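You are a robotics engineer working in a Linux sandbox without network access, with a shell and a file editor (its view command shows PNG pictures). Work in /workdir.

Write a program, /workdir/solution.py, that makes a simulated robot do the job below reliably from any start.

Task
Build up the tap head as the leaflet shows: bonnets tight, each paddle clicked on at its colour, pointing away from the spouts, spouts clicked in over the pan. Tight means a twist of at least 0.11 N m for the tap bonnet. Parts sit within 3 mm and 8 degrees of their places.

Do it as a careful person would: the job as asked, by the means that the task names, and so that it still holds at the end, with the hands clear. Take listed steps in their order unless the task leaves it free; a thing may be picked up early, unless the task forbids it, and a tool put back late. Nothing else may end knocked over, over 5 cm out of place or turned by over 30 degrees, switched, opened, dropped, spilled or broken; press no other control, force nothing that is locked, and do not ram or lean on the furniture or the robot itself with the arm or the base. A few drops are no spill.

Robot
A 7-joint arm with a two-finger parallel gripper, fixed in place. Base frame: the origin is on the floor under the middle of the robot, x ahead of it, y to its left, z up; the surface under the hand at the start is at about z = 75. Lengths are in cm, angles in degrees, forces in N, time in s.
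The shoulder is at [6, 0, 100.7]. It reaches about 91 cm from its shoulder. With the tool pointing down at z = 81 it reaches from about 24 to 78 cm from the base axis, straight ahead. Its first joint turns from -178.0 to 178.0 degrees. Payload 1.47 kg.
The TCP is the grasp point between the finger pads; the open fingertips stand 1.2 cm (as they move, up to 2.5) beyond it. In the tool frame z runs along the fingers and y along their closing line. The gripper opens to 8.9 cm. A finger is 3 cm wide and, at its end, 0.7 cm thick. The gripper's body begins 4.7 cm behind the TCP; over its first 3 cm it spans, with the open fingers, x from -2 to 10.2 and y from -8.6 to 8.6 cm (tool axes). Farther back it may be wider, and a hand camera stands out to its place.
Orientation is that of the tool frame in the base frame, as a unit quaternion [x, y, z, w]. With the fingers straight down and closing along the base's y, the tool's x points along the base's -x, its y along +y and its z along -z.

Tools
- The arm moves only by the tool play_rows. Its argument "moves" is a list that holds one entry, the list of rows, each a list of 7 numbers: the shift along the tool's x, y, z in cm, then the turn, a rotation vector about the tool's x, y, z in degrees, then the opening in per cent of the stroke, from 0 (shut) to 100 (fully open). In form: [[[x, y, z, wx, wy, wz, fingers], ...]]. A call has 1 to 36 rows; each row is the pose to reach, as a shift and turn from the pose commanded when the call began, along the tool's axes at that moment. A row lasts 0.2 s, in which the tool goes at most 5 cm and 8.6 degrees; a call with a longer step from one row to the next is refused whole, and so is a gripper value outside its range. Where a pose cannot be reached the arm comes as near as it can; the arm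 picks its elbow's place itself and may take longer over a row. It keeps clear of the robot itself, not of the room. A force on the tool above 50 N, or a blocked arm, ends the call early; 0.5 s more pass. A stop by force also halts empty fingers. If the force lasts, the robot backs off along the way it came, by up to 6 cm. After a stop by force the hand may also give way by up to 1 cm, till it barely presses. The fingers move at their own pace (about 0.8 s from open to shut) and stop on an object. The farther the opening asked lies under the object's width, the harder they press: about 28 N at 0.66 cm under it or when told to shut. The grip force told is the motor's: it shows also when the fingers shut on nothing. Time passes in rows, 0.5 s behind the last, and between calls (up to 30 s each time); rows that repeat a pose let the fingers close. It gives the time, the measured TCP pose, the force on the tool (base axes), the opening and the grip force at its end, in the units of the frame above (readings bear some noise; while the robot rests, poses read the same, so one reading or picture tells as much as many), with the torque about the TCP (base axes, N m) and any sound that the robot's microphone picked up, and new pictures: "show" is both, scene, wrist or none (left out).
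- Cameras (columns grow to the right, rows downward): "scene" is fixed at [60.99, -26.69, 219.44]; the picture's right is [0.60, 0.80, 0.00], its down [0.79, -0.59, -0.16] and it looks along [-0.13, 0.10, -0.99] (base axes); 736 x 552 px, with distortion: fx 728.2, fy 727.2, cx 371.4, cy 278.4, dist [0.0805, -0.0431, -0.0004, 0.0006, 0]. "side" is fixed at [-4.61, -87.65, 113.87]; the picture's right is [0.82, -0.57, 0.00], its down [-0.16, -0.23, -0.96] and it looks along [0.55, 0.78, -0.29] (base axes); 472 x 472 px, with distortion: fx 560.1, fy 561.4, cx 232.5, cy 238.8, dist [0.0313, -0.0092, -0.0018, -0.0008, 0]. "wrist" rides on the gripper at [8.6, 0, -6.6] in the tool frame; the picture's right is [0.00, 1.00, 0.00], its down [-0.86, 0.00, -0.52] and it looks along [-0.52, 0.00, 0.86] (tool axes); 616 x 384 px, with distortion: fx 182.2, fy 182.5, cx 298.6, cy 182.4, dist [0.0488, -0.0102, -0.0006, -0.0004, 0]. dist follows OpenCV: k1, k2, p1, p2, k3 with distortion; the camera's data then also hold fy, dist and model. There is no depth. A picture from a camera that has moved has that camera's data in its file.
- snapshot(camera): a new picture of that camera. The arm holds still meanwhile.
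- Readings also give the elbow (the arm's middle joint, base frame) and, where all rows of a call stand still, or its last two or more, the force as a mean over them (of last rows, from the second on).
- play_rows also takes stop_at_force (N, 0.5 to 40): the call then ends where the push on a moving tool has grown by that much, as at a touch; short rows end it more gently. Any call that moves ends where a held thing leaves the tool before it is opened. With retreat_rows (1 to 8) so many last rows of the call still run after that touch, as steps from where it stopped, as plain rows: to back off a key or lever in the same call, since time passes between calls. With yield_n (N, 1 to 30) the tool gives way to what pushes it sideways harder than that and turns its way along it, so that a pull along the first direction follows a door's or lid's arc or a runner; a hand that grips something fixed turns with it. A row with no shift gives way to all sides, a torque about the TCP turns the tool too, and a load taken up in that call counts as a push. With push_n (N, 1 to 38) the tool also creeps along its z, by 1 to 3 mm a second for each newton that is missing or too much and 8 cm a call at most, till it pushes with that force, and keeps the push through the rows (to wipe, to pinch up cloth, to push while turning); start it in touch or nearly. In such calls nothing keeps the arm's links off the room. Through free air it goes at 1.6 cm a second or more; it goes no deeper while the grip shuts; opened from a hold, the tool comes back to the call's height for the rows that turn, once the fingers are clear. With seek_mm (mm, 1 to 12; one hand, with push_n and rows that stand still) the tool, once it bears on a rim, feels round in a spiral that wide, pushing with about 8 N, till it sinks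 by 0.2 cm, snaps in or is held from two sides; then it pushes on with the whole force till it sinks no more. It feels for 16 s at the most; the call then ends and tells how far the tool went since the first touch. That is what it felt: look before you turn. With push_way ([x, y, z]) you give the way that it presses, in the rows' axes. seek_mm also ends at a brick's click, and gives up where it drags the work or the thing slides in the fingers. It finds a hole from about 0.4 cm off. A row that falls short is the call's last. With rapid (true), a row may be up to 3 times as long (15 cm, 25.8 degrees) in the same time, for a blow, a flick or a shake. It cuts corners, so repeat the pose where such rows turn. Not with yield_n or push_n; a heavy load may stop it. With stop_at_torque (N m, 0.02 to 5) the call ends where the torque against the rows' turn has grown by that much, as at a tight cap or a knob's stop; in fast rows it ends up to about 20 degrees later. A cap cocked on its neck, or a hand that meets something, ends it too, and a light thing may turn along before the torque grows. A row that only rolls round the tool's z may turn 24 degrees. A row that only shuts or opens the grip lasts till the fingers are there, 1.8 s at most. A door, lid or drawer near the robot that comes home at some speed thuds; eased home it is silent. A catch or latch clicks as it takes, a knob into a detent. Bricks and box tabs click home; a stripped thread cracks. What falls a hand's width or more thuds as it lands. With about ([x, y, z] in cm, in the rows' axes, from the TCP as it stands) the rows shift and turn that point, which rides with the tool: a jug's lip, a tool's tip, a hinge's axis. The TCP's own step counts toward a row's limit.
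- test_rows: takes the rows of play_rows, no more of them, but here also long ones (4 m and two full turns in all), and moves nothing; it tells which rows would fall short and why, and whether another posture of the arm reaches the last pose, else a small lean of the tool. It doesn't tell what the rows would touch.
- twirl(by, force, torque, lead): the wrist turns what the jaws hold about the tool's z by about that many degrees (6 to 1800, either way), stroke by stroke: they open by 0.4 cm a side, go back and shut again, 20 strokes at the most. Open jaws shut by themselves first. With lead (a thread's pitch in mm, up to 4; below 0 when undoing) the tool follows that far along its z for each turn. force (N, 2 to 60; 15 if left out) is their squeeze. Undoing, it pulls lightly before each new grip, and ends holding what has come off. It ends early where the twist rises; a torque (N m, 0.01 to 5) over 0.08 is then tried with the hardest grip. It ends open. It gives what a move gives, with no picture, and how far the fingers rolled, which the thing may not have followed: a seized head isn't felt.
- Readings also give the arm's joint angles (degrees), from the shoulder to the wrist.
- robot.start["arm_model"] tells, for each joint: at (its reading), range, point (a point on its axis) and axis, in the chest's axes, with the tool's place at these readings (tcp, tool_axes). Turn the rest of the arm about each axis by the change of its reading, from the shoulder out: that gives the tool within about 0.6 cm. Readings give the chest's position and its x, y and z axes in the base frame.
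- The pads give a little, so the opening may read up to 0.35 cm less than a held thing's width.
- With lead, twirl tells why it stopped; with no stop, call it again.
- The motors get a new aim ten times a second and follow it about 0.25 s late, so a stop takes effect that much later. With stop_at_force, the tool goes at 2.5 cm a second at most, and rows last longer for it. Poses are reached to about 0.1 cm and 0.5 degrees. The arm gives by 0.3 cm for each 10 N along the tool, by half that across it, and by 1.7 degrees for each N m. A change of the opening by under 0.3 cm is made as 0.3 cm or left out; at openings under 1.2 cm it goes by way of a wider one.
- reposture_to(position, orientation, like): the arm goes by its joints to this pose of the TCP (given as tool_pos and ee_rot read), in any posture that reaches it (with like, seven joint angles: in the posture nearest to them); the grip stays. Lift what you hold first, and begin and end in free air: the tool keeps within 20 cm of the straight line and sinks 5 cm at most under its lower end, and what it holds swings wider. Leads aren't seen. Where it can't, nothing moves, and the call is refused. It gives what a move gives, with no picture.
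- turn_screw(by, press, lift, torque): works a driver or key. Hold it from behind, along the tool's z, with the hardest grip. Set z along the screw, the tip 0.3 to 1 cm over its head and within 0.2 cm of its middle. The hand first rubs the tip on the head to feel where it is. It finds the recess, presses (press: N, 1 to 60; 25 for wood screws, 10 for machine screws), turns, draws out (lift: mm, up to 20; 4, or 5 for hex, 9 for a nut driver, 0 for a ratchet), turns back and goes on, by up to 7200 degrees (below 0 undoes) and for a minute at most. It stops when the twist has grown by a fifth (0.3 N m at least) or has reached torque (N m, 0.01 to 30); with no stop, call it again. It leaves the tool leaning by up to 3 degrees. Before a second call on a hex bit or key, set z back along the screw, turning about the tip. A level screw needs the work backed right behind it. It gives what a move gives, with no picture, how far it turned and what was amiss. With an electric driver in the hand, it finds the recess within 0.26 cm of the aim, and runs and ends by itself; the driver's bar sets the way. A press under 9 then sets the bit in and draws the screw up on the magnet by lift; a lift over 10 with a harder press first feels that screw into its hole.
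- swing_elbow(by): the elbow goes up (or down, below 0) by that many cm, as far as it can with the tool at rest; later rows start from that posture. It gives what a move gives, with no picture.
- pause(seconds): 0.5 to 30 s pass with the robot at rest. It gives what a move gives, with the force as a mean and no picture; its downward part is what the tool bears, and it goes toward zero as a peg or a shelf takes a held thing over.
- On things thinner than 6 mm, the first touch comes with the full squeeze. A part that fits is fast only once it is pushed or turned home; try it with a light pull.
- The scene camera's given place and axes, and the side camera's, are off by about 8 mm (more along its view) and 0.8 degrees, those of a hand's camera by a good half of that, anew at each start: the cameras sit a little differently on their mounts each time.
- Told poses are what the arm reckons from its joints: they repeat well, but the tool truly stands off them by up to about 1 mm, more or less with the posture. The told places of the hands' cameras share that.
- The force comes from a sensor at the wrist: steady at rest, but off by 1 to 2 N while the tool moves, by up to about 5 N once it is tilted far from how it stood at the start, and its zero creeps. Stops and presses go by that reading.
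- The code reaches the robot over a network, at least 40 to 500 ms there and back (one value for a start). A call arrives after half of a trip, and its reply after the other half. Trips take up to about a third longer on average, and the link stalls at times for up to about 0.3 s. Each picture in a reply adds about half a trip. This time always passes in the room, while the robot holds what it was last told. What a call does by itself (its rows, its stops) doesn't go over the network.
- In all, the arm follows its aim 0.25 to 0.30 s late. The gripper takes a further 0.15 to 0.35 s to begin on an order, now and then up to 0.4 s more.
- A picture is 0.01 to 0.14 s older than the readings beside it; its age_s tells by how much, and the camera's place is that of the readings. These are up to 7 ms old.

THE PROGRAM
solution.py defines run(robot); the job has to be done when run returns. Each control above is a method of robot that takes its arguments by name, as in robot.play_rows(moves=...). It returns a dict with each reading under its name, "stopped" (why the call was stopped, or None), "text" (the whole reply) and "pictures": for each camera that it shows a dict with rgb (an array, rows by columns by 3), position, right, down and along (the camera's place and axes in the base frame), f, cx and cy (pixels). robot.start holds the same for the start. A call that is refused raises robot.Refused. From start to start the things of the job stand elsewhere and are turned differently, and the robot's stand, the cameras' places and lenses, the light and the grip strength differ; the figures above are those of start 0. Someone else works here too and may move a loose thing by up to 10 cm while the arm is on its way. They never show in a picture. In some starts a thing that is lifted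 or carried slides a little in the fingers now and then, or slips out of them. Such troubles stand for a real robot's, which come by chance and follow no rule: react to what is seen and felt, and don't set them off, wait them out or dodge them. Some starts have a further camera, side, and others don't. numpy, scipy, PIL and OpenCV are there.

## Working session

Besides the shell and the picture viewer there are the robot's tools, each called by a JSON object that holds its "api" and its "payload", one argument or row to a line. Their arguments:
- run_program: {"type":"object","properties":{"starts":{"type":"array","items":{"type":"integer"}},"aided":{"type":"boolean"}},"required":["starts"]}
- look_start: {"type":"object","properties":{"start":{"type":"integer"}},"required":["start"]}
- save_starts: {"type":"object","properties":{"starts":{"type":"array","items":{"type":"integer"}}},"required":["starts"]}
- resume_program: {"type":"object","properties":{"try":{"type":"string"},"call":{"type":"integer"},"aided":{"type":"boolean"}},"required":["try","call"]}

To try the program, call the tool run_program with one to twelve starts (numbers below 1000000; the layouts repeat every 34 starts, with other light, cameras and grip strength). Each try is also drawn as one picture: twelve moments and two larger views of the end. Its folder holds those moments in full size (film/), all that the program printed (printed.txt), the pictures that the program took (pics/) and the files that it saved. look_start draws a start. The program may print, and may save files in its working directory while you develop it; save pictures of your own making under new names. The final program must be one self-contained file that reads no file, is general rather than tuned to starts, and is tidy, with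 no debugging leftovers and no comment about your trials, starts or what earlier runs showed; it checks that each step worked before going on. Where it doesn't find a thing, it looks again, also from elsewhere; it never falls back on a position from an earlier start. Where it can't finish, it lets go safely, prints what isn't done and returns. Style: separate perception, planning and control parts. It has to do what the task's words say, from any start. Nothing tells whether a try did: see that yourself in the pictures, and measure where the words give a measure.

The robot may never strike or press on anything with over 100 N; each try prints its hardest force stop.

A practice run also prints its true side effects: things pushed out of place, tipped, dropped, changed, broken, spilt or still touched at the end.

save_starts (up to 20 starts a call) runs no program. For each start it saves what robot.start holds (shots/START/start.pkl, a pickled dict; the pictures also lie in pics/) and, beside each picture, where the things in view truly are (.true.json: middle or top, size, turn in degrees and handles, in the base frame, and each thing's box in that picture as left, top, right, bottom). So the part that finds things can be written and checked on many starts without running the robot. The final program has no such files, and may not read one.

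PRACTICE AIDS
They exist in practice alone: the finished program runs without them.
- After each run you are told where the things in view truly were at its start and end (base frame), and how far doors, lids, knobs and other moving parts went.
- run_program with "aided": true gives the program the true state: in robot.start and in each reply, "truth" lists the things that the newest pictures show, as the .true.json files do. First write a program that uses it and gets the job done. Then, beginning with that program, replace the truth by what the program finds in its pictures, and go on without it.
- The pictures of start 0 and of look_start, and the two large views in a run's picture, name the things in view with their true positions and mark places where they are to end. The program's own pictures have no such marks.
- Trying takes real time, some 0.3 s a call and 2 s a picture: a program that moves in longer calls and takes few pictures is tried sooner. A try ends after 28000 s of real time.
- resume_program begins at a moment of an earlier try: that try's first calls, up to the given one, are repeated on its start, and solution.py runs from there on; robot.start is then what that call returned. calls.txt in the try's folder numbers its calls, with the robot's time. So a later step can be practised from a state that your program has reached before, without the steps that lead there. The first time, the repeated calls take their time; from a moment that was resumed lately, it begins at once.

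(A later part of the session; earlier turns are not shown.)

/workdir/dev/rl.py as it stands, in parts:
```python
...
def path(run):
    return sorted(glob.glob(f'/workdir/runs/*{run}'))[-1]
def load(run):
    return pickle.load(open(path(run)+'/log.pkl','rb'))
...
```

```bash
cd /workdir && cat > dev/t_b.py <<'E'
from rl import *
log=load('035_start224')
print(log[501][2]['text'][:700])
import os
for d in sorted(glob.glob('runs/03[0-5]*'))+sorted(glob.glob('runs/02[89]*')):
    try: log=load(os.path.basename(d))
    except Exception: continue
    for i,(n,kw,r,w) in enumerate(log):
        if n=='reposture_to' and 'untangle' in w:
            print(d[5:],i,np.round(log[i-1][2]['joint angles']).astype(int),'->',np.round(r['joint angles']).astype(int),'like',np.round(kw['like']).astype(int)[:3],round(r['clock']-log[i-1][2]['clock'],1))
E
dev/py dev/t_b.py; sed -n 1,115p src/50_kin.py
```

```text
clock: 1066.9
tool_pos: [15.48, 47.02, 108.94]
ee_rot: [0.773, 0.634, -0.002, 0.0]
ft_force: [-0.4, 0.8, 0.1]
moment: [-0.12, -0.05, 0.0]
opening: 3.2
grip_force: 27.5
joint angles: [-57.4, -0.7, 135.5, 96.2, 0.8, 83.5, -0.6]
elbow: [6.92, 5.51, 129.99]
chest position: [-0.01, -0.02, 100.73]
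chest axes: [[1.0, 0.0, 0.0], [0.0, 1.0, 0.0], [0.0, 0.0, 1.0]]
030_start200 77 [ -4   1 -41  96   1  84  -1] -> [ -4   1 -41  96   1  84   0] like [-45   0   0] 1.9
030_start206 46 [-4  0 33 96  0 83  0] -> [-4  1 33 96  0 83  0] like [28  0  0] 1.6
030_start206 79 [ 11   0 -18  96   0  83   0] -> [ 11   0 -17  96   0  83   0] like [-7  0  0] 1.3
031_start208 173 [ 34   2 -79  96   2  83  -2] -> [ -6   1 -37  96   0  83   0] like [-43   0   0] 2.5
031_start210 705 [  92   -1 -130   96    0   83    0] -> [  92   -1 -130   96    0   84    0] like [-39   0   0] 3.4
031_start210 716 [  93   -1 -123   96   -1   83    1] -> [  93    0 -123   96    0   83    1] like [-30   0   0] 3.3
031_start210 733 [ 121   -1 -135   96    0   84    1] -> [ 120    0 -134   96    0   83    0] like [-14   0   0] 3.5
031_start210 743 [  97    0 -102   97    0   83    0] -> [ 88   0 -93  97   0  83   0] like [-5  0  0] 3.0
031_start211 68 [ 19   1 -26  96   0  84   0] -> [ 19   1 -26  96   0  84   0] like [-6  0  0] 1.5
031_start211 76 [  5   1 -24  96   0  83   0] -> [  5   1 -24  96   0  83   0] like [-19   0   0] 1.3
031_start211 545 [ -5   0 -34  96   0  83   0] -> [ -4   0 -34  96   0  83   0] like [-38   0   0] 1.8
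031_start213 90 [-66   3  69  95  -3  84   2] -> [-18   1  19  96   0  84   0] like [1 0 0] 2.5
031_start213 331 [  1   0 -33  96   0  83   0] -> [  1   0 -33  96   0  83   0] like [-31   0   0] 1.7
032_start116 96 [ -4   0 -42  96   1  83  -1] -> [ -3   0 -42  96   0  83   0] like [-46   0   0] 1.8
032_start186 76 [  91   -1 -126   96    0   83    0] -> [  91   -1 -125   96   -1   83    0] like [-35   0   0] 3.3
032_start186 87 [  96   -1 -122   96   -1   83    1] -> [  96    0 -122   97    0   83    0] like [-27   0   0] 3.3
032_start186 99 [ 76   1 -55  96   1  83  -1] -> [ 76   1 -55  96   1  83  -1] like [22  0  0] 2.0
032_start188 46 [-11   1  26  96   0  83   0] -> [-11   0  26  96   0  83   0] like [15  0  0] 1.4
032_start189 66 [-46   0  10  96   0  83   0] -> [-46   0  10  96   0  83   0] like [-36   0   0] 1.0
032_start189 109 [ 30 -10 -88  96 -10  84   8] -> [-42   0 -23  96   0  83   0] like [-65   0   0] 2.7
032_start211 68 [-15   1  23  96   0  83   0] -> [-15   1  23  96   0  83   0] like [8 0 0] 1.3
033_start185 46 [-11   1  26  96  -1  83   1] -> [-11   0  26  96   0  83   0] like [15  0  0] 1.3
033_start214 68 [ 36   1 -27  96   0  84   0] -> [ 36   1 -27  96   0  83   0] like [9 0 0] 1.4
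033_start215 77 [ 12   0 -22  96   0  83   0] -> [ 12   0 -21  96   0  83   0] like [-10   0   0] 1.3
034_start216 75 [ 112   -1 -109   96   -1   83    1] -> [ 98   0 -95  97   0  83   0] like [2 0 0] 3.4
034_start216 82 [ 148   -2 -119   96   -1   83    1] -> [120   0 -92  97   0  83   0] like [28  0  0] 3.6
034_start218 270 [-119  -15   88   96   15   85  -12] -> [-34   0  14  96   0  83   0] like [-21   0   0] 2.7
034_start219 65 [-14   1  23  96   0  84   0] -> [-14   1  23  96   0  84   0] like [9 0 0] 1.6
034_start220 84 [  87   -2 -113   96   -2   84    2] -> [ 66  -2 -91  97  -2  83   2] like [-27   0   0] 3.3
034_start220 148 [ 61   0 -48  96   0  83   0] -> [ 61   0 -48  96   0  83   0] like [14  0  0] 1.8
034_start220 283 [ 132   -1 -143   96    0   84    0] -> [ 132   -1 -142   96    0   84    0] like [-11   0   0] 3.7
034_start220 295 [ 121    0 -125   97    0   83    0] -> [ 120    0 -125   96    0   83    1] like [-4  0  0] 3.2
034_start220 302 [ 101   -1 -129   96    0   83    0] -> [ 100   -1 -128   96   -1   83    0] like [-28   0   0] 3.3
034_start220 309 [ 109   -1 -118   96    0   83    1] -> [ 142   -1 -151   96    0   83    0] like [-10   0   0] 3.2
034_start220 316 [ 142   -1 -129   96   -1   83    1] -> [ 142   -1 -128   96   -1   83    1] like [13  0  0] 3.5
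034_start220 323 [ 145   -1 -112   96   -1   83    1] -> [ 177   -1 -145   96    0   84    0] like [32  0  0] 3.2
034_start220 348 [150  -6 -92  96  -6  84   5] -> [ 83   1 -29  96   0  84   0] like [54  0  0] 2.7
034_start222 53 [-12   0  28  97   0  83   0] -> [-12   0  28  97   0  83   0] like [15  0  0] 1.5
034_start222 654 [ 68  -3 -97  96  -3  83   2] -> [  7   1 -38  96   0  83   0] like [-31   0   0] 2.8
034_start223 72 [-61   0  32  97   0  83   0] -> [-61   0  32  96   0  83   0] like [-29   0   0] 1.9
034_start223 82 [-76   0  27  97   0  83   0] -> [-76   0  27  97   0  83   0] like [-48   0   0] 1.8
034_start223 392 [-107  -14   86   96   14   85  -11] -> [-25   0  13  96   0  83   0] like [-11   0   0] 2.9
035_start224 265 [54  1 28 96  0 83  0] -> [54  1 29 96  0 83  0] like [83  0  0] 1.4
035_start224 312 [-48   0 117  96   0  83   0] -> [-68  -1 137  96   1  83  -1] like [69  0  0] 3.3
035_start224 320 [-65  -1 131  96   0  83   0] -> [-65  -1 131  96   0  83   0] like [66  0  0] 3.5
035_start224 327 [-65  -1 140  96   1  83   0] -> [-65  -1 139  96   1  84   0] like [75  0  0] 3.7
035_start224 334 [-72   0 146  97   0  83   0] -> [-72  -1 145  96   0  84   0] like [73  0  0] 3.8
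035_start224 341 [-95   0 143  96   0  83   0] -> [-95   0 143  96   0  83   0] like [48  0  0] 3.7
035_start224 348 [-121    0  142   96    0   84    0] -> [-121   -1  141   96    0   83    0] like [21  0  0] 3.8
035_start224 355 [-106    0  146   96    0   83    0] -> [-106    0  145   96    0   83    0] like [40  0  0] 3.9
035_start224 362 [-83  -1 142  96   0  83   0] -> [-82  -1 142  96   0  84   0] like [59  0  0] 3.7
035_start224 369 [-69   0 146  96   0  83   0] -> [-69  -1 145  96   0  83   0] like [77  0  0] 3.8
035_start224 376 [-53  -1 142  96   0  84   0] -> [-53  -1 141  96   1  84  -1] like [89  0  0] 3.7
035_start224 383 [-46   0 146  97   0  83   0] -> [-46   0 146  96   0  83   0] like [100   0   0] 3.8
035_start224 390 [-49   0 135  96   0  83   0] -> [-48   0 135  96   0  83   0] like [87  0  0] 3.6
035_start224 397 [-76   0 142  96   1  83   0] -> [-76   0 142  96   1  83   0] like [66  0  0] 3.7
035_start224 404 [-105   -1  142   96    0   84    0] -> [-105   -1  141   96    0   84    0] like [37  0  0] 3.8
035_start224 411 [-126    0  138   96    0   83    0] -> [-126    0  137   97    0   83    0] like [11  0  0] 3.7
035_start224 418 [-73   0 141  97   0  82   0] -> [-73  -1 141  96   0  84   0] like [68  0  0] 3.7
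035_start224 426 [-50   0 131  97   0  83   0] -> [-50  -1 130  96   1  84   0] like [80  0  0] 3.4
035_start224 437 [-44  -1 129  96   0  83   0] -> [-43  -1 129  96   0  83   0] like [86  0  0] 3.5
035_start224 448 [-75   0 143  96   0  83   0] -> [-75  -1 142  96   0  83   0] like [68  0  0] 3.7
035_start224 457 [-66  -1 134  96   0  83   0] -> [-66  -1 134  96   0  83   0] like [68  0  0] 3.5
035_start224 473 [-80  -1 147  96   1  84   0] -> [-79   0 147  96   0  83   0] like [68  0  0] 3.8
035_start224 481 [-75   0 143  96   1  83   0] -> [-75   0 142  96   1  83   0] like [68  0  0] 3.8
035_start224 490 [-58   0 136  97   0  83  -1] -> [-57   0 136  96   0  83  -1] like [79  0  0] 3.8
035_start224 501 [-57   0 136  97   0  82   0] -> [-57  -1 136  96   1  84  -1] like [79  0  0] 3.6
035_start224 508 [-60   0 141  96   0  83   0] -> [-60   0 140  96   0  83   0] like [80  0  0] 3.5
035_start224 518 [-63   0 146  97   0  83   0] -> [-63   0 146  96   0  83  -1] like [84  0  0] 3.9
035_start224 525 [-48  -1 140  95   1  84  -1] -> [-48  -1 140  96   0  84   0] like [92  0  0] 3.7
035_start224 532 [-59   0 143  96   0  83   0] -> [-59   0 142  96   0  83   0] like [84  0  0] 3.7
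035_start224 539 [-64   0 132  96   0  83   0] -> [-64   0 132  96   0  83   0] like [68  0  0] 3.5
035_start224 546 [-72  -1 119  96   1  83  -1] -> [-72  -1 119  96   0  83   0] like [47  0  0] 3.2
035_start224 553 [-77  -2 102  96   2  83  -1] -> [-62   1  89  97  -1  83   0] like [26  0  0] 3.1
035_start224 616 [-82   0 151  96   0  83   0] -> [-82   0 151  96   0  83   0] like [69  0  0] 3.8
035_start224 624 [-71   0 138  97   0  83   0] -> [-71  -1 137  96   0  84   0] like [66  0  0] 3.6
035_start224 631 [-68  -1 133  96   0  83   0] -> [-68  -1 132  96   0  83   0] like [65  0  0] 3.6
035_start224 638 [-97  -1 138  96   1  83   0] -> [-96  -1 138  96   1  84   0] like [42  0  0] 3.7
035_start224 645 [-64  -1 142  96   0  83   0] -> [-64  -1 141  96   0  83   0] like [78  0  0] 3.8
035_start224 652 [-57   0 141  97   0  83   0] -> [-57   0 141  97   0  83   0] like [84  0  0] 3.6
035_start224 659 [-74   0 144  97   0  83   0] -> [-74   0 144  96   0  83   0] like [70  0  0] 3.8
035_start224 666 [-76  -1 127  96   1  83  -1] -> [-76  -1 127  96   1  84  -1] like [52  0  0] 3.5
035_start224 673 [-121    0  153   96    0   83    0] -> [-121   -1  153   96    0   83    0] like [32  0  0] 3.8
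035_start224 680 [-118   -1  136   96    0   84    0] -> [-117   -1  136   96    0   84    0] like [19  0  0] 3.7
035_start224 687 [-118    0  128   97    0   83    0] -> [-118   -1  128   96    1   84    0] like [11  0  0] 3.4
035_start224 694 [-113   -1  140   96    0   83    0] -> [-113    0  140   96    0   83    0] like [28  0  0] 3.8
035_start224 701 [-86  -1 140  96   1  83  -1] -> [-85  -1 139  96   1  84  -1] like [54  0  0] 3.6
035_start224 708 [-66   0 144  97   0  83   0] -> [-66   0 144  96   0  83   0] like [78  0  0] 3.7
035_start224 715 [-48  -1 142  96   1  84   0] -> [-48   0 142  97   0  83   0] like [94  0  0] 3.7
035_start224 722 [-63  -2 114  96   2  84  -1] -> [-42   0  94  97   0  83   0] like [52  0  0] 3.4
035_start224 730 [54  1  8 96  0 84  0] -> [54  1  8 96  0 84  0] like [63  0  0] 1.0
035_start224 743 [-45   0 114  97   0  83   0] -> [-71   0 140  96   0  83   0] like [69  0  0] 3.2
035_start224 751 [-69  -1 135  96   0  83   0] -> [-69   0 135  96   0  83   0] like [66  0  0] 3.6
035_start224 758 [-67   0 142  96   0  83   0] -> [-67  -1 142  96   0  83   0] like [75  0  0] 3.7
035_start224 765 [-41  -1 133  96   1  84   0] -> [-41  -1 132  96   1  84  -1] like [92  0  0] 3.6
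035_start224 772 [-60   0 133  96   0  83   0] -> [-60   0 133  97   0  83   0] like [73  0  0] 3.5
035_start224 779 [-51   0 142  96   0  83   0] -> [-51  -1 141  96   0  84   0] like [91  0  0] 3.7
035_start224 786 [-52  -1 128  96   1  83   0] -> [-52  -1 128  96   1  84   0] like [77  0  0] 3.5
035_start224 793 [-90  -1 147  96   0  84  -1] -> [-90  -1 147  96   0  84   0] like [57  0  0] 3.8
035_start224 800 [-99   0 134  97   0  83   0] -> [-99  -1 133  96   1  84   0] like [35  0  0] 3.5
035_start224 807 [-106    0  121   97    0   83    0] -> [-105   -1  120   96    0   83    0] like [15  0  0] 3.3
035_start224 814 [-132    0  135   97    0   83    0] -> [-132   -1  135   96    1   84   -1] like [3 0 0] 3.6
035_start224 821 [-113    0  141   96    0   83    0] -> [-113    0  141   96    0   83    0] like [28  0  0] 3.7
035_start224 828 [-79  -1 143  96   0  84   0] -> [-79   0 143  96   0  83   0] like [64  0  0] 3.8
035_start224 835 [-57   0 146  96   0  83   0] -> [-57   0 146  96   0  83   0] like [89  0  0] 3.8
035_start224 842 [-41  -1 144  96   0  84   0] -> [-41  -1 143  96   0  84   0] like [103   0   0] 3.8
035_start224 849 [-62  -2 113  96   2  84  -1] -> [-40   0  92  97   0  83   0] like [52  0  0] 3.4
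035_start224 857 [38  0 25 96  0 83  0] -> [38  0 25 96  0 83  0] like [63  0  0] 1.4
035_start225 136 [ 3  0 -3 96  0 83  0] -> [ 3  0 -3 96  0 83  0] like [0 0 0] 1.0
035_start226 48 [-14   0  22  96   0  83   0] -> [-14   0  22  96   0  83   0] like [9 0 0] 1.6
035_start226 56 [-28   0  24  96   0  83   0] -> [-28   0  23  96   0  83   0] like [-4  0  0] 1.5
035_start226 190 [ 64  -6 -92  96  -6  84   4] -> [  2   0 -33  96   0  83   0] like [-31   0   0] 2.9
035_start226 202 [ -8   1 -46  96   0  83   0] -> [ -8   0 -46  96   0  83   0] like [-54   0   0] 2.0
035_start226 243 [ -7   1 -44  96   1  83   0] -> [ -7   1 -44  96   0  84   0] like [-50   0   0] 1.9
035_start226 510 [-128   -2   96   96    2   83   -2] -> [-84   1  53  96   0  83   0] like [-31   0   0] 3.0
035_start226 795 [-126  -11   88   96   11   84   -8] -> [-51   0  20  96   0  83   0] like [-31   0   0] 2.8
035_start226 920 [  0   0 -32  97   0  83   0] -> [  0   0 -32  96   0  83   0] like [-31   0   0] 1.7
035_start226 1149 [ -3   1 -28  96   0  84   0] -> [ -3   1 -28  96   0  84   0] like [-31   0   0] 1.6
035_start227 91 [-151   -2  102   96    2   83   -1] -> [-83   1  35  96   0  84   0] like [-48   0   0] 3.1
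035_start227 102 [-104   -7   92   96    7   84   -5] -> [-33   0  26  96   0  83   0] like [-7  0  0] 3.0
035_start227 175 [ 31   9 -89  96   9  84  -7] -> [-41   0 -11  96   0  83   0] like [-52   0   0] 2.9
028_start188 681 [ 53 -16 -44 108 -11  84  10] -> [  2 -11   0 109   0  82   0] like [  1 -11   0] 1.9
# =============================================================================
# Planning: the arm's reach and its paths
# =============================================================================

class Kinematics:
    """The arm as robot.start describes it, taken with its elbow up."""
    MOST_ROLL = 168.0                            # of the last joint, at a pose where there is work to do

    def __init__(self, start):
        model = start["arm_model"]
        chest = Pose(np.array(start["chest position"], float), np.array(start["chest axes"], float).T)
        self.zero = np.array(model["at"], float)
        self.limits = np.array(model["range"], float)
        self.points = chest.at(model["point"])
        self.axes = np.array(model["axis"], float) @ chest.R.T
        self.tool = chest @ Pose(np.array(model["tcp"], float), np.array(model["tool_axes"], float).T)
        self.shoulder = self.points[0]

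    def forward(self, angles):
        """The tool's pose, and each joint's point and axis."""
        moved = Pose(np.zeros(3), np.eye(3))
        points, axes = [], []
        for point, axis, change in zip(self.points, self.axes, angles - self.zero):
            points.append(moved.at(point))
            axes.append(moved.R @ axis)
            rotation = turn(axis * change)
            moved = moved @ Pose(point - rotation @ point, rotation)
        return moved @ self.tool, np.array(points), np.array(axes)

    def polar(self, pose):
        """[radius, azimuth, height, lean x, lean y, twist] of a tool pose, seen from the shoulder."""
        offset = pose.p - self.shoulder
        azimuth = heading(offset)
        R = about_z(-azimuth) @ pose.R
        across = np.cross(-UP, R[:, 2])
        lean = np.degrees(np.arctan2(np.linalg.norm(across), -R[2, 2])) * across / (np.linalg.norm(across) + 1e-12)
        twist = heading((turn(-lean) @ R @ TOOL_DOWN)[:, 0]) % 360
        return np.array([np.hypot(*offset[:2]), azimuth, pose.p[2], lean[0], lean[1], twist])

    def from_polar(self, values):
        radius, azimuth, z, lean_x, lean_y, twist = values
        swing = about_z(azimuth)
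        return Pose(np.r_[(self.shoulder + radius * swing[:, 0])[:2], z],
                    swing @ turn([lean_x, lean_y, 0.0]) @ tool_axes(twist))

    def aloft(self, radius, azimuth):
        """A tool pose in the free air high over the bench."""
        return self.from_polar([radius, azimuth, BENCH_Z + 34, 0.0, 0.0, 180.0])

    def solve(self, pose):
        """Joint angles for a pose, clear of the joints' ends and of full stretch, or None. The last joint may be anywhere."""
        radius, azimuth, *_, twist = self.polar(pose)
        angles = np.array([azimuth, radius - 35.0, 0.0, 190.0 - 1.6 * radius, 0.0, 55.0, 180.0 - twist])
        freedom = np.array([1.0, 1.0, 0.2, 1.0, 1.0, 1.0, 1.0])
        margin = np.array([7.0, 7.0, 7.0, 1.0, 7.0, 7.0, -np.inf])
        for _ in range(25):
            tool, points, axes = self.forward(angles)
            error = np.r_[pose.p - tool.p, 20 * np.radians(turn_vector(pose.R @ tool.R.T))]
            if np.linalg.norm(error) < 0.1:
                inside = (angles > self.limits[:, 0] + margin) & (angles < self.limits[:, 1] - margin)
                return angles if inside.all() and angles[3] > 38 and abs(angles[4]) < 100 and angles[5] > 18 else None
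            jacobian = np.hstack([np.cross(axes, tool.p - points), 20 * axes]).T * freedom
            step = np.degrees(jacobian.T @ np.linalg.solve(jacobian @ jacobian.T + 0.5 * np.eye(6), error))
            angles = angles + freedom * step * min(1.0, 25 / np.abs(step).max())
        return None

    def may_reach(self, pose):
        """A quick first test: how far from the shoulder the wrist would have to be."""
        return np.linalg.norm(pose.at([0, 0, -24.7]) - self.shoulder) < 76.0

    def reaches(self, pose):
        angles = self.solve(pose)
        return angles is not None and abs(angles[6]) < self.MOST_ROLL

    def drawn_in(self, pose):
        """A pose brought toward the robot by as much as keeps the arm from full stretch."""
        inward = unit((self.shoulder - pose.p) * [1, 1, 0])
        poses = (pose.shifted(shift * inward) for shift in range(0, 20))
        return next((nearer for nearer in poses if self.solve(nearer) is not None), pose)

    def within(self, pose, inner, outer):
        """A pose brought to between two distances from the robot; there the tool needs no lean."""
        values = self.polar(pose)
        if not inner <= values[0] <= outer:
            values[0] = np.clip(values[0], inner, outer)
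            values[3:5] *= 0.5
        return self.from_polar(values)

    def sweep(self, stations, wrist):
        """Poses along arcs round the shoulder, through some stations, that keep the wrist within its range."""
        values = [self.polar(pose) for pose in stations]
        values[0][5] += 360 * round((180 - wrist - values[0][5]) / 360)
        for k in range(1, len(values) // 2):
            values[k][5] = values[0][5] + wrap(values[k][5] - values[0][5])
        poses = []
        for a, b in zip(values, values[1:]):
            b[1] = a[1] + wrap(b[1] - a[1])
            size = np.abs(b - a) @ [1 / 2, max(a[0], b[0]) / 110, 1 / 2, 1 / 3, 1 / 3, 1 / 3]
            count = int(size + 0.999)
            poses += [self.from_polar(a + (b - a) * k / count) for k in range(1, count + 1)]
        return poses or stations[-1:]


def line(start, goal, step=2.0):
    """Poses along a straight move."""
    shift, spin = goal.p - start.p, turn_vector(goal.R @ start.R.T)
    count = int(max(np.linalg.norm(shift) / step, np.linalg.norm(spin) / 3.0) + 0.999)
    return [Pose(start.p + shift * k / count, turn(spin * k / count) @ start.R) for k in range(1, count + 1)]


def cornered(*legs):
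    """One path of several legs; the pose between two legs is given twice, so that it is met."""
    return [pose for leg in legs for pose in leg + leg[-1:]][:-1]
```

```bash
cd /workdir && wc -l src/*
```

```text
   146 src/00_head.py
   148 src/05_kinds.py
   161 src/10_view.py
   134 src/20_taphead.py
   116 src/25_fit.py
    67 src/27_spring.py
   437 src/30_bench.py
   118 src/33_stray.py
    69 src/35_check.py
   115 src/50_kin.py
   361 src/55_plan.py
   179 src/70_arm.py
   657 src/80_job.py
  2708 total
## context 7 (from 20:45 27 Dec): run 023 (12 starts run in parallel, 15 min; 2 were killed hard early, probably memory -> keep <=8 starts per call). Spout can end 5-6 deg off (turns in grip) -> comb it.
dev/resume.py: `python dev/build.py dev/resume.py [dev/exp.py]` + dev/resume.txt ("run step-name-substring") to resume a try with reconstructed Job state.
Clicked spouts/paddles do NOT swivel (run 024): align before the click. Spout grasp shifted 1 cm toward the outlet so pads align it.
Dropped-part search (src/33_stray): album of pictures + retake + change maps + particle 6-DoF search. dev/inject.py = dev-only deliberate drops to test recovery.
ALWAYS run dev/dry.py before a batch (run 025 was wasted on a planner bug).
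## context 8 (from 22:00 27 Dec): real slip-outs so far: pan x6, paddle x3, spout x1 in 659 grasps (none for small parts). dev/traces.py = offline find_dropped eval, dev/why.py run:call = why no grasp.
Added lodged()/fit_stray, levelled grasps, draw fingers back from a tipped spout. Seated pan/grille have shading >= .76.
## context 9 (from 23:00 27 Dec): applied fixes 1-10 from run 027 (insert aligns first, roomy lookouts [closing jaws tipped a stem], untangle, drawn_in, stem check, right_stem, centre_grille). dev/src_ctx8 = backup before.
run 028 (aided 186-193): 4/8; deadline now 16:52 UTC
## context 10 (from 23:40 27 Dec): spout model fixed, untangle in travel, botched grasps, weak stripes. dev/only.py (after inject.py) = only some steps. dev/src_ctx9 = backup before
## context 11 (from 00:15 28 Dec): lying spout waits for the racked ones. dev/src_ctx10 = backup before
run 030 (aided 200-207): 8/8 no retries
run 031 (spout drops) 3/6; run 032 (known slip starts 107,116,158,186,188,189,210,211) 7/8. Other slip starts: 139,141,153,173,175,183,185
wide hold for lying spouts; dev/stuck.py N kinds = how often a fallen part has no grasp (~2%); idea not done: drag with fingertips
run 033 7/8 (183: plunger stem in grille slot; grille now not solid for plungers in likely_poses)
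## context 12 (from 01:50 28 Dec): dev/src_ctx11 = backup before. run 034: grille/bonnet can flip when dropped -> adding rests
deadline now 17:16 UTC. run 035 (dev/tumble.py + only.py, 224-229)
```

```bash
cd /workdir && cat src/00_head* src/05_kinds*
```

```text
"""Builds up the dispenser tap head: pan, grille, plungers, springs, bonnets, paddles, spouts.

Lengths are in cm, angles in degrees, forces in N. The file has four parts: geometry,
perception (hand camera), planning (grasps, free places, paths) and control (arm and job).
"""
import heapq
from contextlib import suppress
from dataclasses import dataclass, field, replace
from functools import cached_property, lru_cache, partial
from itertools import cycle, islice, product

import cv2
import numpy as np
from scipy.optimize import least_squares, linprog
from scipy.spatial import ConvexHull
from scipy.spatial.transform import Rotation

# =============================================================================
# Geometry
# =============================================================================

UP = np.array([0.0, 0.0, 1.0])
TOOL_DOWN = np.diag([-1.0, 1.0, -1.0])
BENCH_Z = 75.0
FULL_OPENING = 8.87

# The tap head, in its own frame: origin on the bench under the middle valve,
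# x away from the pan, y along the row of valves.
VALVE_YS = (8.5, 0.0, -8.5)
DECK_Z = 4.0
NECK_Z = 6.9
GRILLE_Z, PLUNGER_Z, SPRING_Z, PADDLE_Z, SPOUT_Z = 1.0, 4.6, 5.8, 7.8, 2.7      # the feet of the fitted parts
THREAD_START_Z, THREAD_END_Z, THREAD_LEAD_MM = 6.6, 6.0, 2.0                     # likewise for a bonnet
MARK_X, MARK_DY, MARK_SIDE = -2.4, -2.8, 1.4
SOCKET_X, SOCKET_RADIUS = -4.0, 0.55
POCKET_X, POCKET_Z = -10.2, 0.6
STATION_HALF_WIDTH = 44.0                        # tape lines part it from the next stations
COLOURS = ("red", "yellow", "blue")


class Trouble(Exception):
    """A step did not work out."""


def unit(v):
    return np.asarray(v, float) / np.linalg.norm(v)


def wrap(angle):
    return (angle + 180.0) % 360.0 - 180.0


def heading(v):
    return float(np.degrees(np.arctan2(v[1], v[0])))


def turn(vector):
    """Rotation matrix of a rotation vector in degrees."""
    return cv2.Rodrigues(np.radians(np.asarray(vector, float)))[0]


def turn_vector(matrix):
    return Rotation.from_matrix(matrix).as_rotvec(degrees=True)


def about_z(angle):
    return turn([0.0, 0.0, angle])


def tool_axes(yaw, pitch=0.0):
    """Fingers down; the hand camera trails the heading `yaw` and rises with `pitch`."""
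    return about_z(yaw) @ TOOL_DOWN @ turn([0.0, pitch, 0.0])


def fingertip_reach(opening):
    """How far the fingertips stand beyond the TCP: they swing on 5.5 cm links."""
    return float(np.sqrt(5.5 ** 2 - (opening / 2 - 0.89) ** 2)) - 3.0


@dataclass(frozen=True)
class Pose:
    p: np.ndarray
    R: np.ndarray

    @staticmethod
    def flat(x, y, z, yaw=0.0):
        return Pose(np.array([x, y, z], float), about_z(yaw))

    @property
    def yaw(self):
        return heading(self.R[:, 0])

    def at(self, points):
        return np.asarray(points, float) @ self.R.T + self.p

    def local(self, points):
        return (np.asarray(points, float) - self.p) @ self.R

    def inverse(self):
        return Pose(-self.R.T @ self.p, self.R.T)

    def __matmul__(self, other):
        return Pose(self.at(other.p), self.R @ other.R)

    def shifted(self, offset):
        return Pose(self.p + np.asarray(offset, float), self.R)

    def raised(self, height):
        return self.shifted(height * UP)

    def at_height(self, z):
        return self.raised(z - self.p[2])


def box(x, y, z):
    return np.array([[a, b, c] for a in x for b in y for c in z], float)


def ring(radius, z, count=24):
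    a = np.arange(count) * 2 * np.pi / count
    return np.stack([radius * np.cos(a), radius * np.sin(a), np.full(count, float(z))], 1)


def cylinder(radius, low, high):
    return np.vstack([ring(radius, low), ring(radius, high)])


def finger_solids(opening):
    """Convex pieces of the two fingers and their links, in the tool frame: end, shank, knuckle, link."""
    pad, tip = opening / 2, fingertip_reach(opening)
    elbow_y, elbow_z = 4.8 + 0.43 * opening, -3.0 - 0.24 * opening
    one = [box((-1.5, 1.5), (pad, pad + 0.7), (tip - 1.8, tip)),
           box((-1.5, 1.5), (pad, pad + 1.15), (tip - 5.4, tip - 1.8)),
           box((-1.8, 1.8), (pad + 0.3, pad + 1.6), (tip - 5.4, tip - 4.1)),
           np.vstack([box((-1.8, 1.8), (pad + 0.3, pad + 1.6), (tip - 5.2,)),
                      box((-1.8, 1.8), (elbow_y,), (elbow_z,)), box((-1.8, 1.8), (1.0, elbow_y), (-6.2,))])]
    return one + [solid * [1, -1, 1] for solid in one]


HAND_BODY = [box((-2.5, 3.2), (-5.2, 5.2), (-14.5, -4.7)),       # palm
             box((-5.4, -2.5), (-1.9, 1.9), (-11.6, -7.2)),      # the box on its back
             box((7.2, 10.4), (-2.3, 2.3), (-9.7, -5.5)),        # camera
             box((3.2, 8.0), (-0.8, 0.8), (-12.5, -7.5)),        # its stalk
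             cylinder(5.4, -17.0, -14.5), cylinder(4.8, -29.0, -17.0)]




def tube(path, radius):
    """Convex pieces of a round tube along a path in the x-z plane."""
    path = np.asarray(path, float)
    along = np.gradient(path, axis=0)
    hoops = [ring(radius, 0, 12) @ turn([0, np.degrees(np.arctan2(dx, dz)), 0]).T + point
             for point, (dx, _, dz) in zip(path, along)]
    return [np.vstack(pair) for pair in zip(hoops, hoops[1:])]


@dataclass(frozen=True, eq=False)
class Kind:
    """A sort of thing. Its frame stands under its axis and lies as the head's does once it is fitted."""
    name: str
    solids: list                                 # its bulk, in convex pieces
    looks: list                                  # groups of convex pieces whose outlines show as edges
    round: bool = False                          # the same from all sides
    falls: tuple = ()                            # how it lies once it has fallen over: turns about x, then y
    ends: tuple = ((), ())                       # more groups, that show only from over its top and from under its foot

    @cached_property
    def height(self):
        return np.vstack(self.solids)[:, 2].max()

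    @cached_property
    def overturn(self):
        """Its pose, in its own frame, with top and foot exchanged."""
        return Pose(self.height * UP, turn([0, 180, 0]))

    def looks_from(self, eye):
        """The groups whose outlines show from a point in its frame."""
        over, under = self.ends
        return [*self.looks, *(over if eye[2] > self.height else under if eye[2] < 0 else ())]

    @cached_property
    def size(self):
        """Half of its longest extent."""
        return np.ptp(np.vstack(self.solids), axis=0).max() / 2

    @cached_property
    def rests(self):
        """Its pose on a level surface for each way that it can lie; the first is upright."""
        turns = [turn([0, dip, 0]) @ turn([roll, 0, 0]) for roll, dip in ((0, 0),) + self.falls]
        return [Pose(-(np.vstack(self.solids) @ R[2]).min() * UP, R) for R in turns]

    def laid(self, rest, spot):
        """Its pose when it lies in one of its rests, with its middle over a spot."""
        return spot @ self.rests[rest].shifted(Thing(self, self.rests[rest]).middle * [-1, -1, 0])


@dataclass(eq=False)
class Thing:
    kind: Kind
    pose: Pose
    colour: str = ""
    support: float = 0.0                         # how well pictures bear its pose out, 0 to 1
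    taken_after: int = 0                         # how many pictures the album held when it was last picked up
    searches: int = 0                            # how often it has been sought in vain since
    witnesses: list = field(default_factory=list)    # the views that show it, if it lies where a look round would miss it

    @property
    def solids(self):
        return [self.pose.at(solid) for solid in self.kind.solids]

    @property
    def middle(self):
        corners = np.vstack(self.solids)
        return (corners.min(0) + corners.max(0)) / 2

    @property
    def bottom(self):
        return np.vstack(self.solids)[:, 2].min()

    @property
    def top(self):
        return np.vstack(self.solids)[:, 2].max()

    @property
    def name(self):
        return f"{self.colour} {self.kind.name}".strip()

    @property
    def unrolled(self):
        """Its pose; a round one is turned about its axis as it is in its kind's rests."""
        return self.pose @ Pose.flat(0, 0, 0, heading(self.pose.R[2]) - 90) if self.kind.round else self.pose

    @property
    def rest(self):
        """Which of its kind's rests it is nearest to."""
        return int(np.argmax([rest.R[2] @ self.unrolled.R[2] for rest in self.kind.rests]))

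    @property
    def upright(self):
        return self.rest == 0

    def spot(self, floor):
        """The place under its middle on a level floor, turned as it is."""
        return Pose.flat(*self.middle[:2], floor, (self.unrolled @ self.kind.rests[self.rest].inverse()).yaw)

    def settled(self, floor):
        """The thing as it comes to lie when it is let go just over a level floor."""
        return replace(self, pose=self.kind.laid(self.rest, self.spot(floor)))


def face(half_x, half_y, z):
    return box((-half_x, half_x), (-half_y, half_y), (z,))


def slab(half_x, half_y, low, high):
    return box((-half_x, half_x), (-half_y, half_y), (low, high))


def arch_point(angle, radius=3.0):
    """A point of a spout's arch, at an angle from its leg."""
    return radius * np.cos(np.radians(angle)) - 3.0, 0.0, 4.4 + radius * np.sin(np.radians(angle))


ARCH = np.array([arch_point(angle) for angle in np.linspace(0, 180, 9)])
SPOUT_SOLIDS = [cylinder(0.45, 0, 1.3), cylinder(0.8, 1.3, 2.5)] + tube([(0, 0, 2.5), (0, 0, 4.1), *ARCH, (-6, 0, 3.95)], 0.5)
PLUNGER_SOLIDS = [cylinder(0.8, 0, 1.0), cylinder(0.3, 1.0, 4.6)]
PADDLE_SOLIDS = [cylinder(1.08, 0, 1.85),
                 np.vstack([box((0.5,), (-0.8, 0.8), (0.08, 1.72)), box((4.72,), (-0.8, 0.8), (0.08, 0.82))])]

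PAN = Kind("pan", [slab(2.8, 12.0, 0, 2.0)], [[face(2.77, 11.97, 2.0)]])
GRILLE = Kind("grille", [np.vstack([face(1.83, 10.05, 0), slab(2.35, 11.55, 1.5, 1.7)]), slab(1.6, 0.3, 1.7, 3.2)],
              [[face(2.35, 11.52, 1.65)]], falls=((0, 71), (0, -71), (0, 180)))
PLUNGER = Kind("plunger", PLUNGER_SOLIDS, [PLUNGER_SOLIDS], round=True, falls=((98, 0),))
SPRING = Kind("spring", [cylinder(0.7, 0, 1.5)], [[cylinder(0.7, 0, 1.5)], [ring(0.52, 1.5)]],
              round=True, falls=((90, 0),))
BONNET = Kind("bonnet", [cylinder(1.57, 0, 1.8)], [[cylinder(1.57, 0, 1.8)]], round=True, falls=((90, 0), (180, 0)),
              ends=(([ring(1.57, 1.8)], [ring(0.38, 1.8)]), ([ring(1.57, 0)], [ring(1.25, 0)])))
PADDLE = Kind("paddle", PADDLE_SOLIDS, [PADDLE_SOLIDS], falls=((90, 3.4), (-90, 3.4), (180, 16)))
SPOUT = Kind("spout", SPOUT_SOLIDS, [SPOUT_SOLIDS[1:]], falls=((92.6, -1.2), (-92.6, -1.2)))
RACK = Kind("spout rack", [slab(2.0, 9.0, 0, 1.8)], [[face(2.0, 9.0, 1.8)]])
PEG_PLATE = Kind("peg plate", [slab(2.0, 8.0, 0, 1.0)], [[face(2.0, 8.0, 1.0)]])
RACK_HOLES, RACK_FLOOR = (-6.0, 0.0, 6.0), 0.5
SPOUT_LEAN = Pose(np.zeros(3), turn([0, -3, 0]))    # a spout leans toward its outlet in the rack's loose hole
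BLOCK = box((-5.95, 2.7), (-13.4, 13.4), (0, DECK_Z))
LUGS = box((-6.05, -3.75), (-15.7, 15.7), (0, 0.3))
LUG_SCREWS = [cylinder(0.45, 0, 0.55) + [-4.9, y, 0] for y in (-14.6, 14.6)]
POCKET = [box((-13.6, -5.95), (-13.4, 13.4), (0, POCKET_Z))] + [box(x, y, (0, 1.25)) for x, y in (
    ((-13.6, -13.1), (-13.4, 13.4)), ((-7.2, -5.95), (-13.4, 13.4)),
    ((-13.6, -5.95), (-13.4, -12.1)), ((-13.6, -5.95), (12.1, 13.4)))]
VALVES = [cylinder(radius, DECK_Z, top) + [0, y, 0] for y in VALVE_YS for radius, top in ((1.5, 5.5), (1.18, NECK_Z))]
TAP_HEAD = Kind("tap head", [BLOCK, LUGS] + LUG_SCREWS + POCKET + VALVES, [])
```

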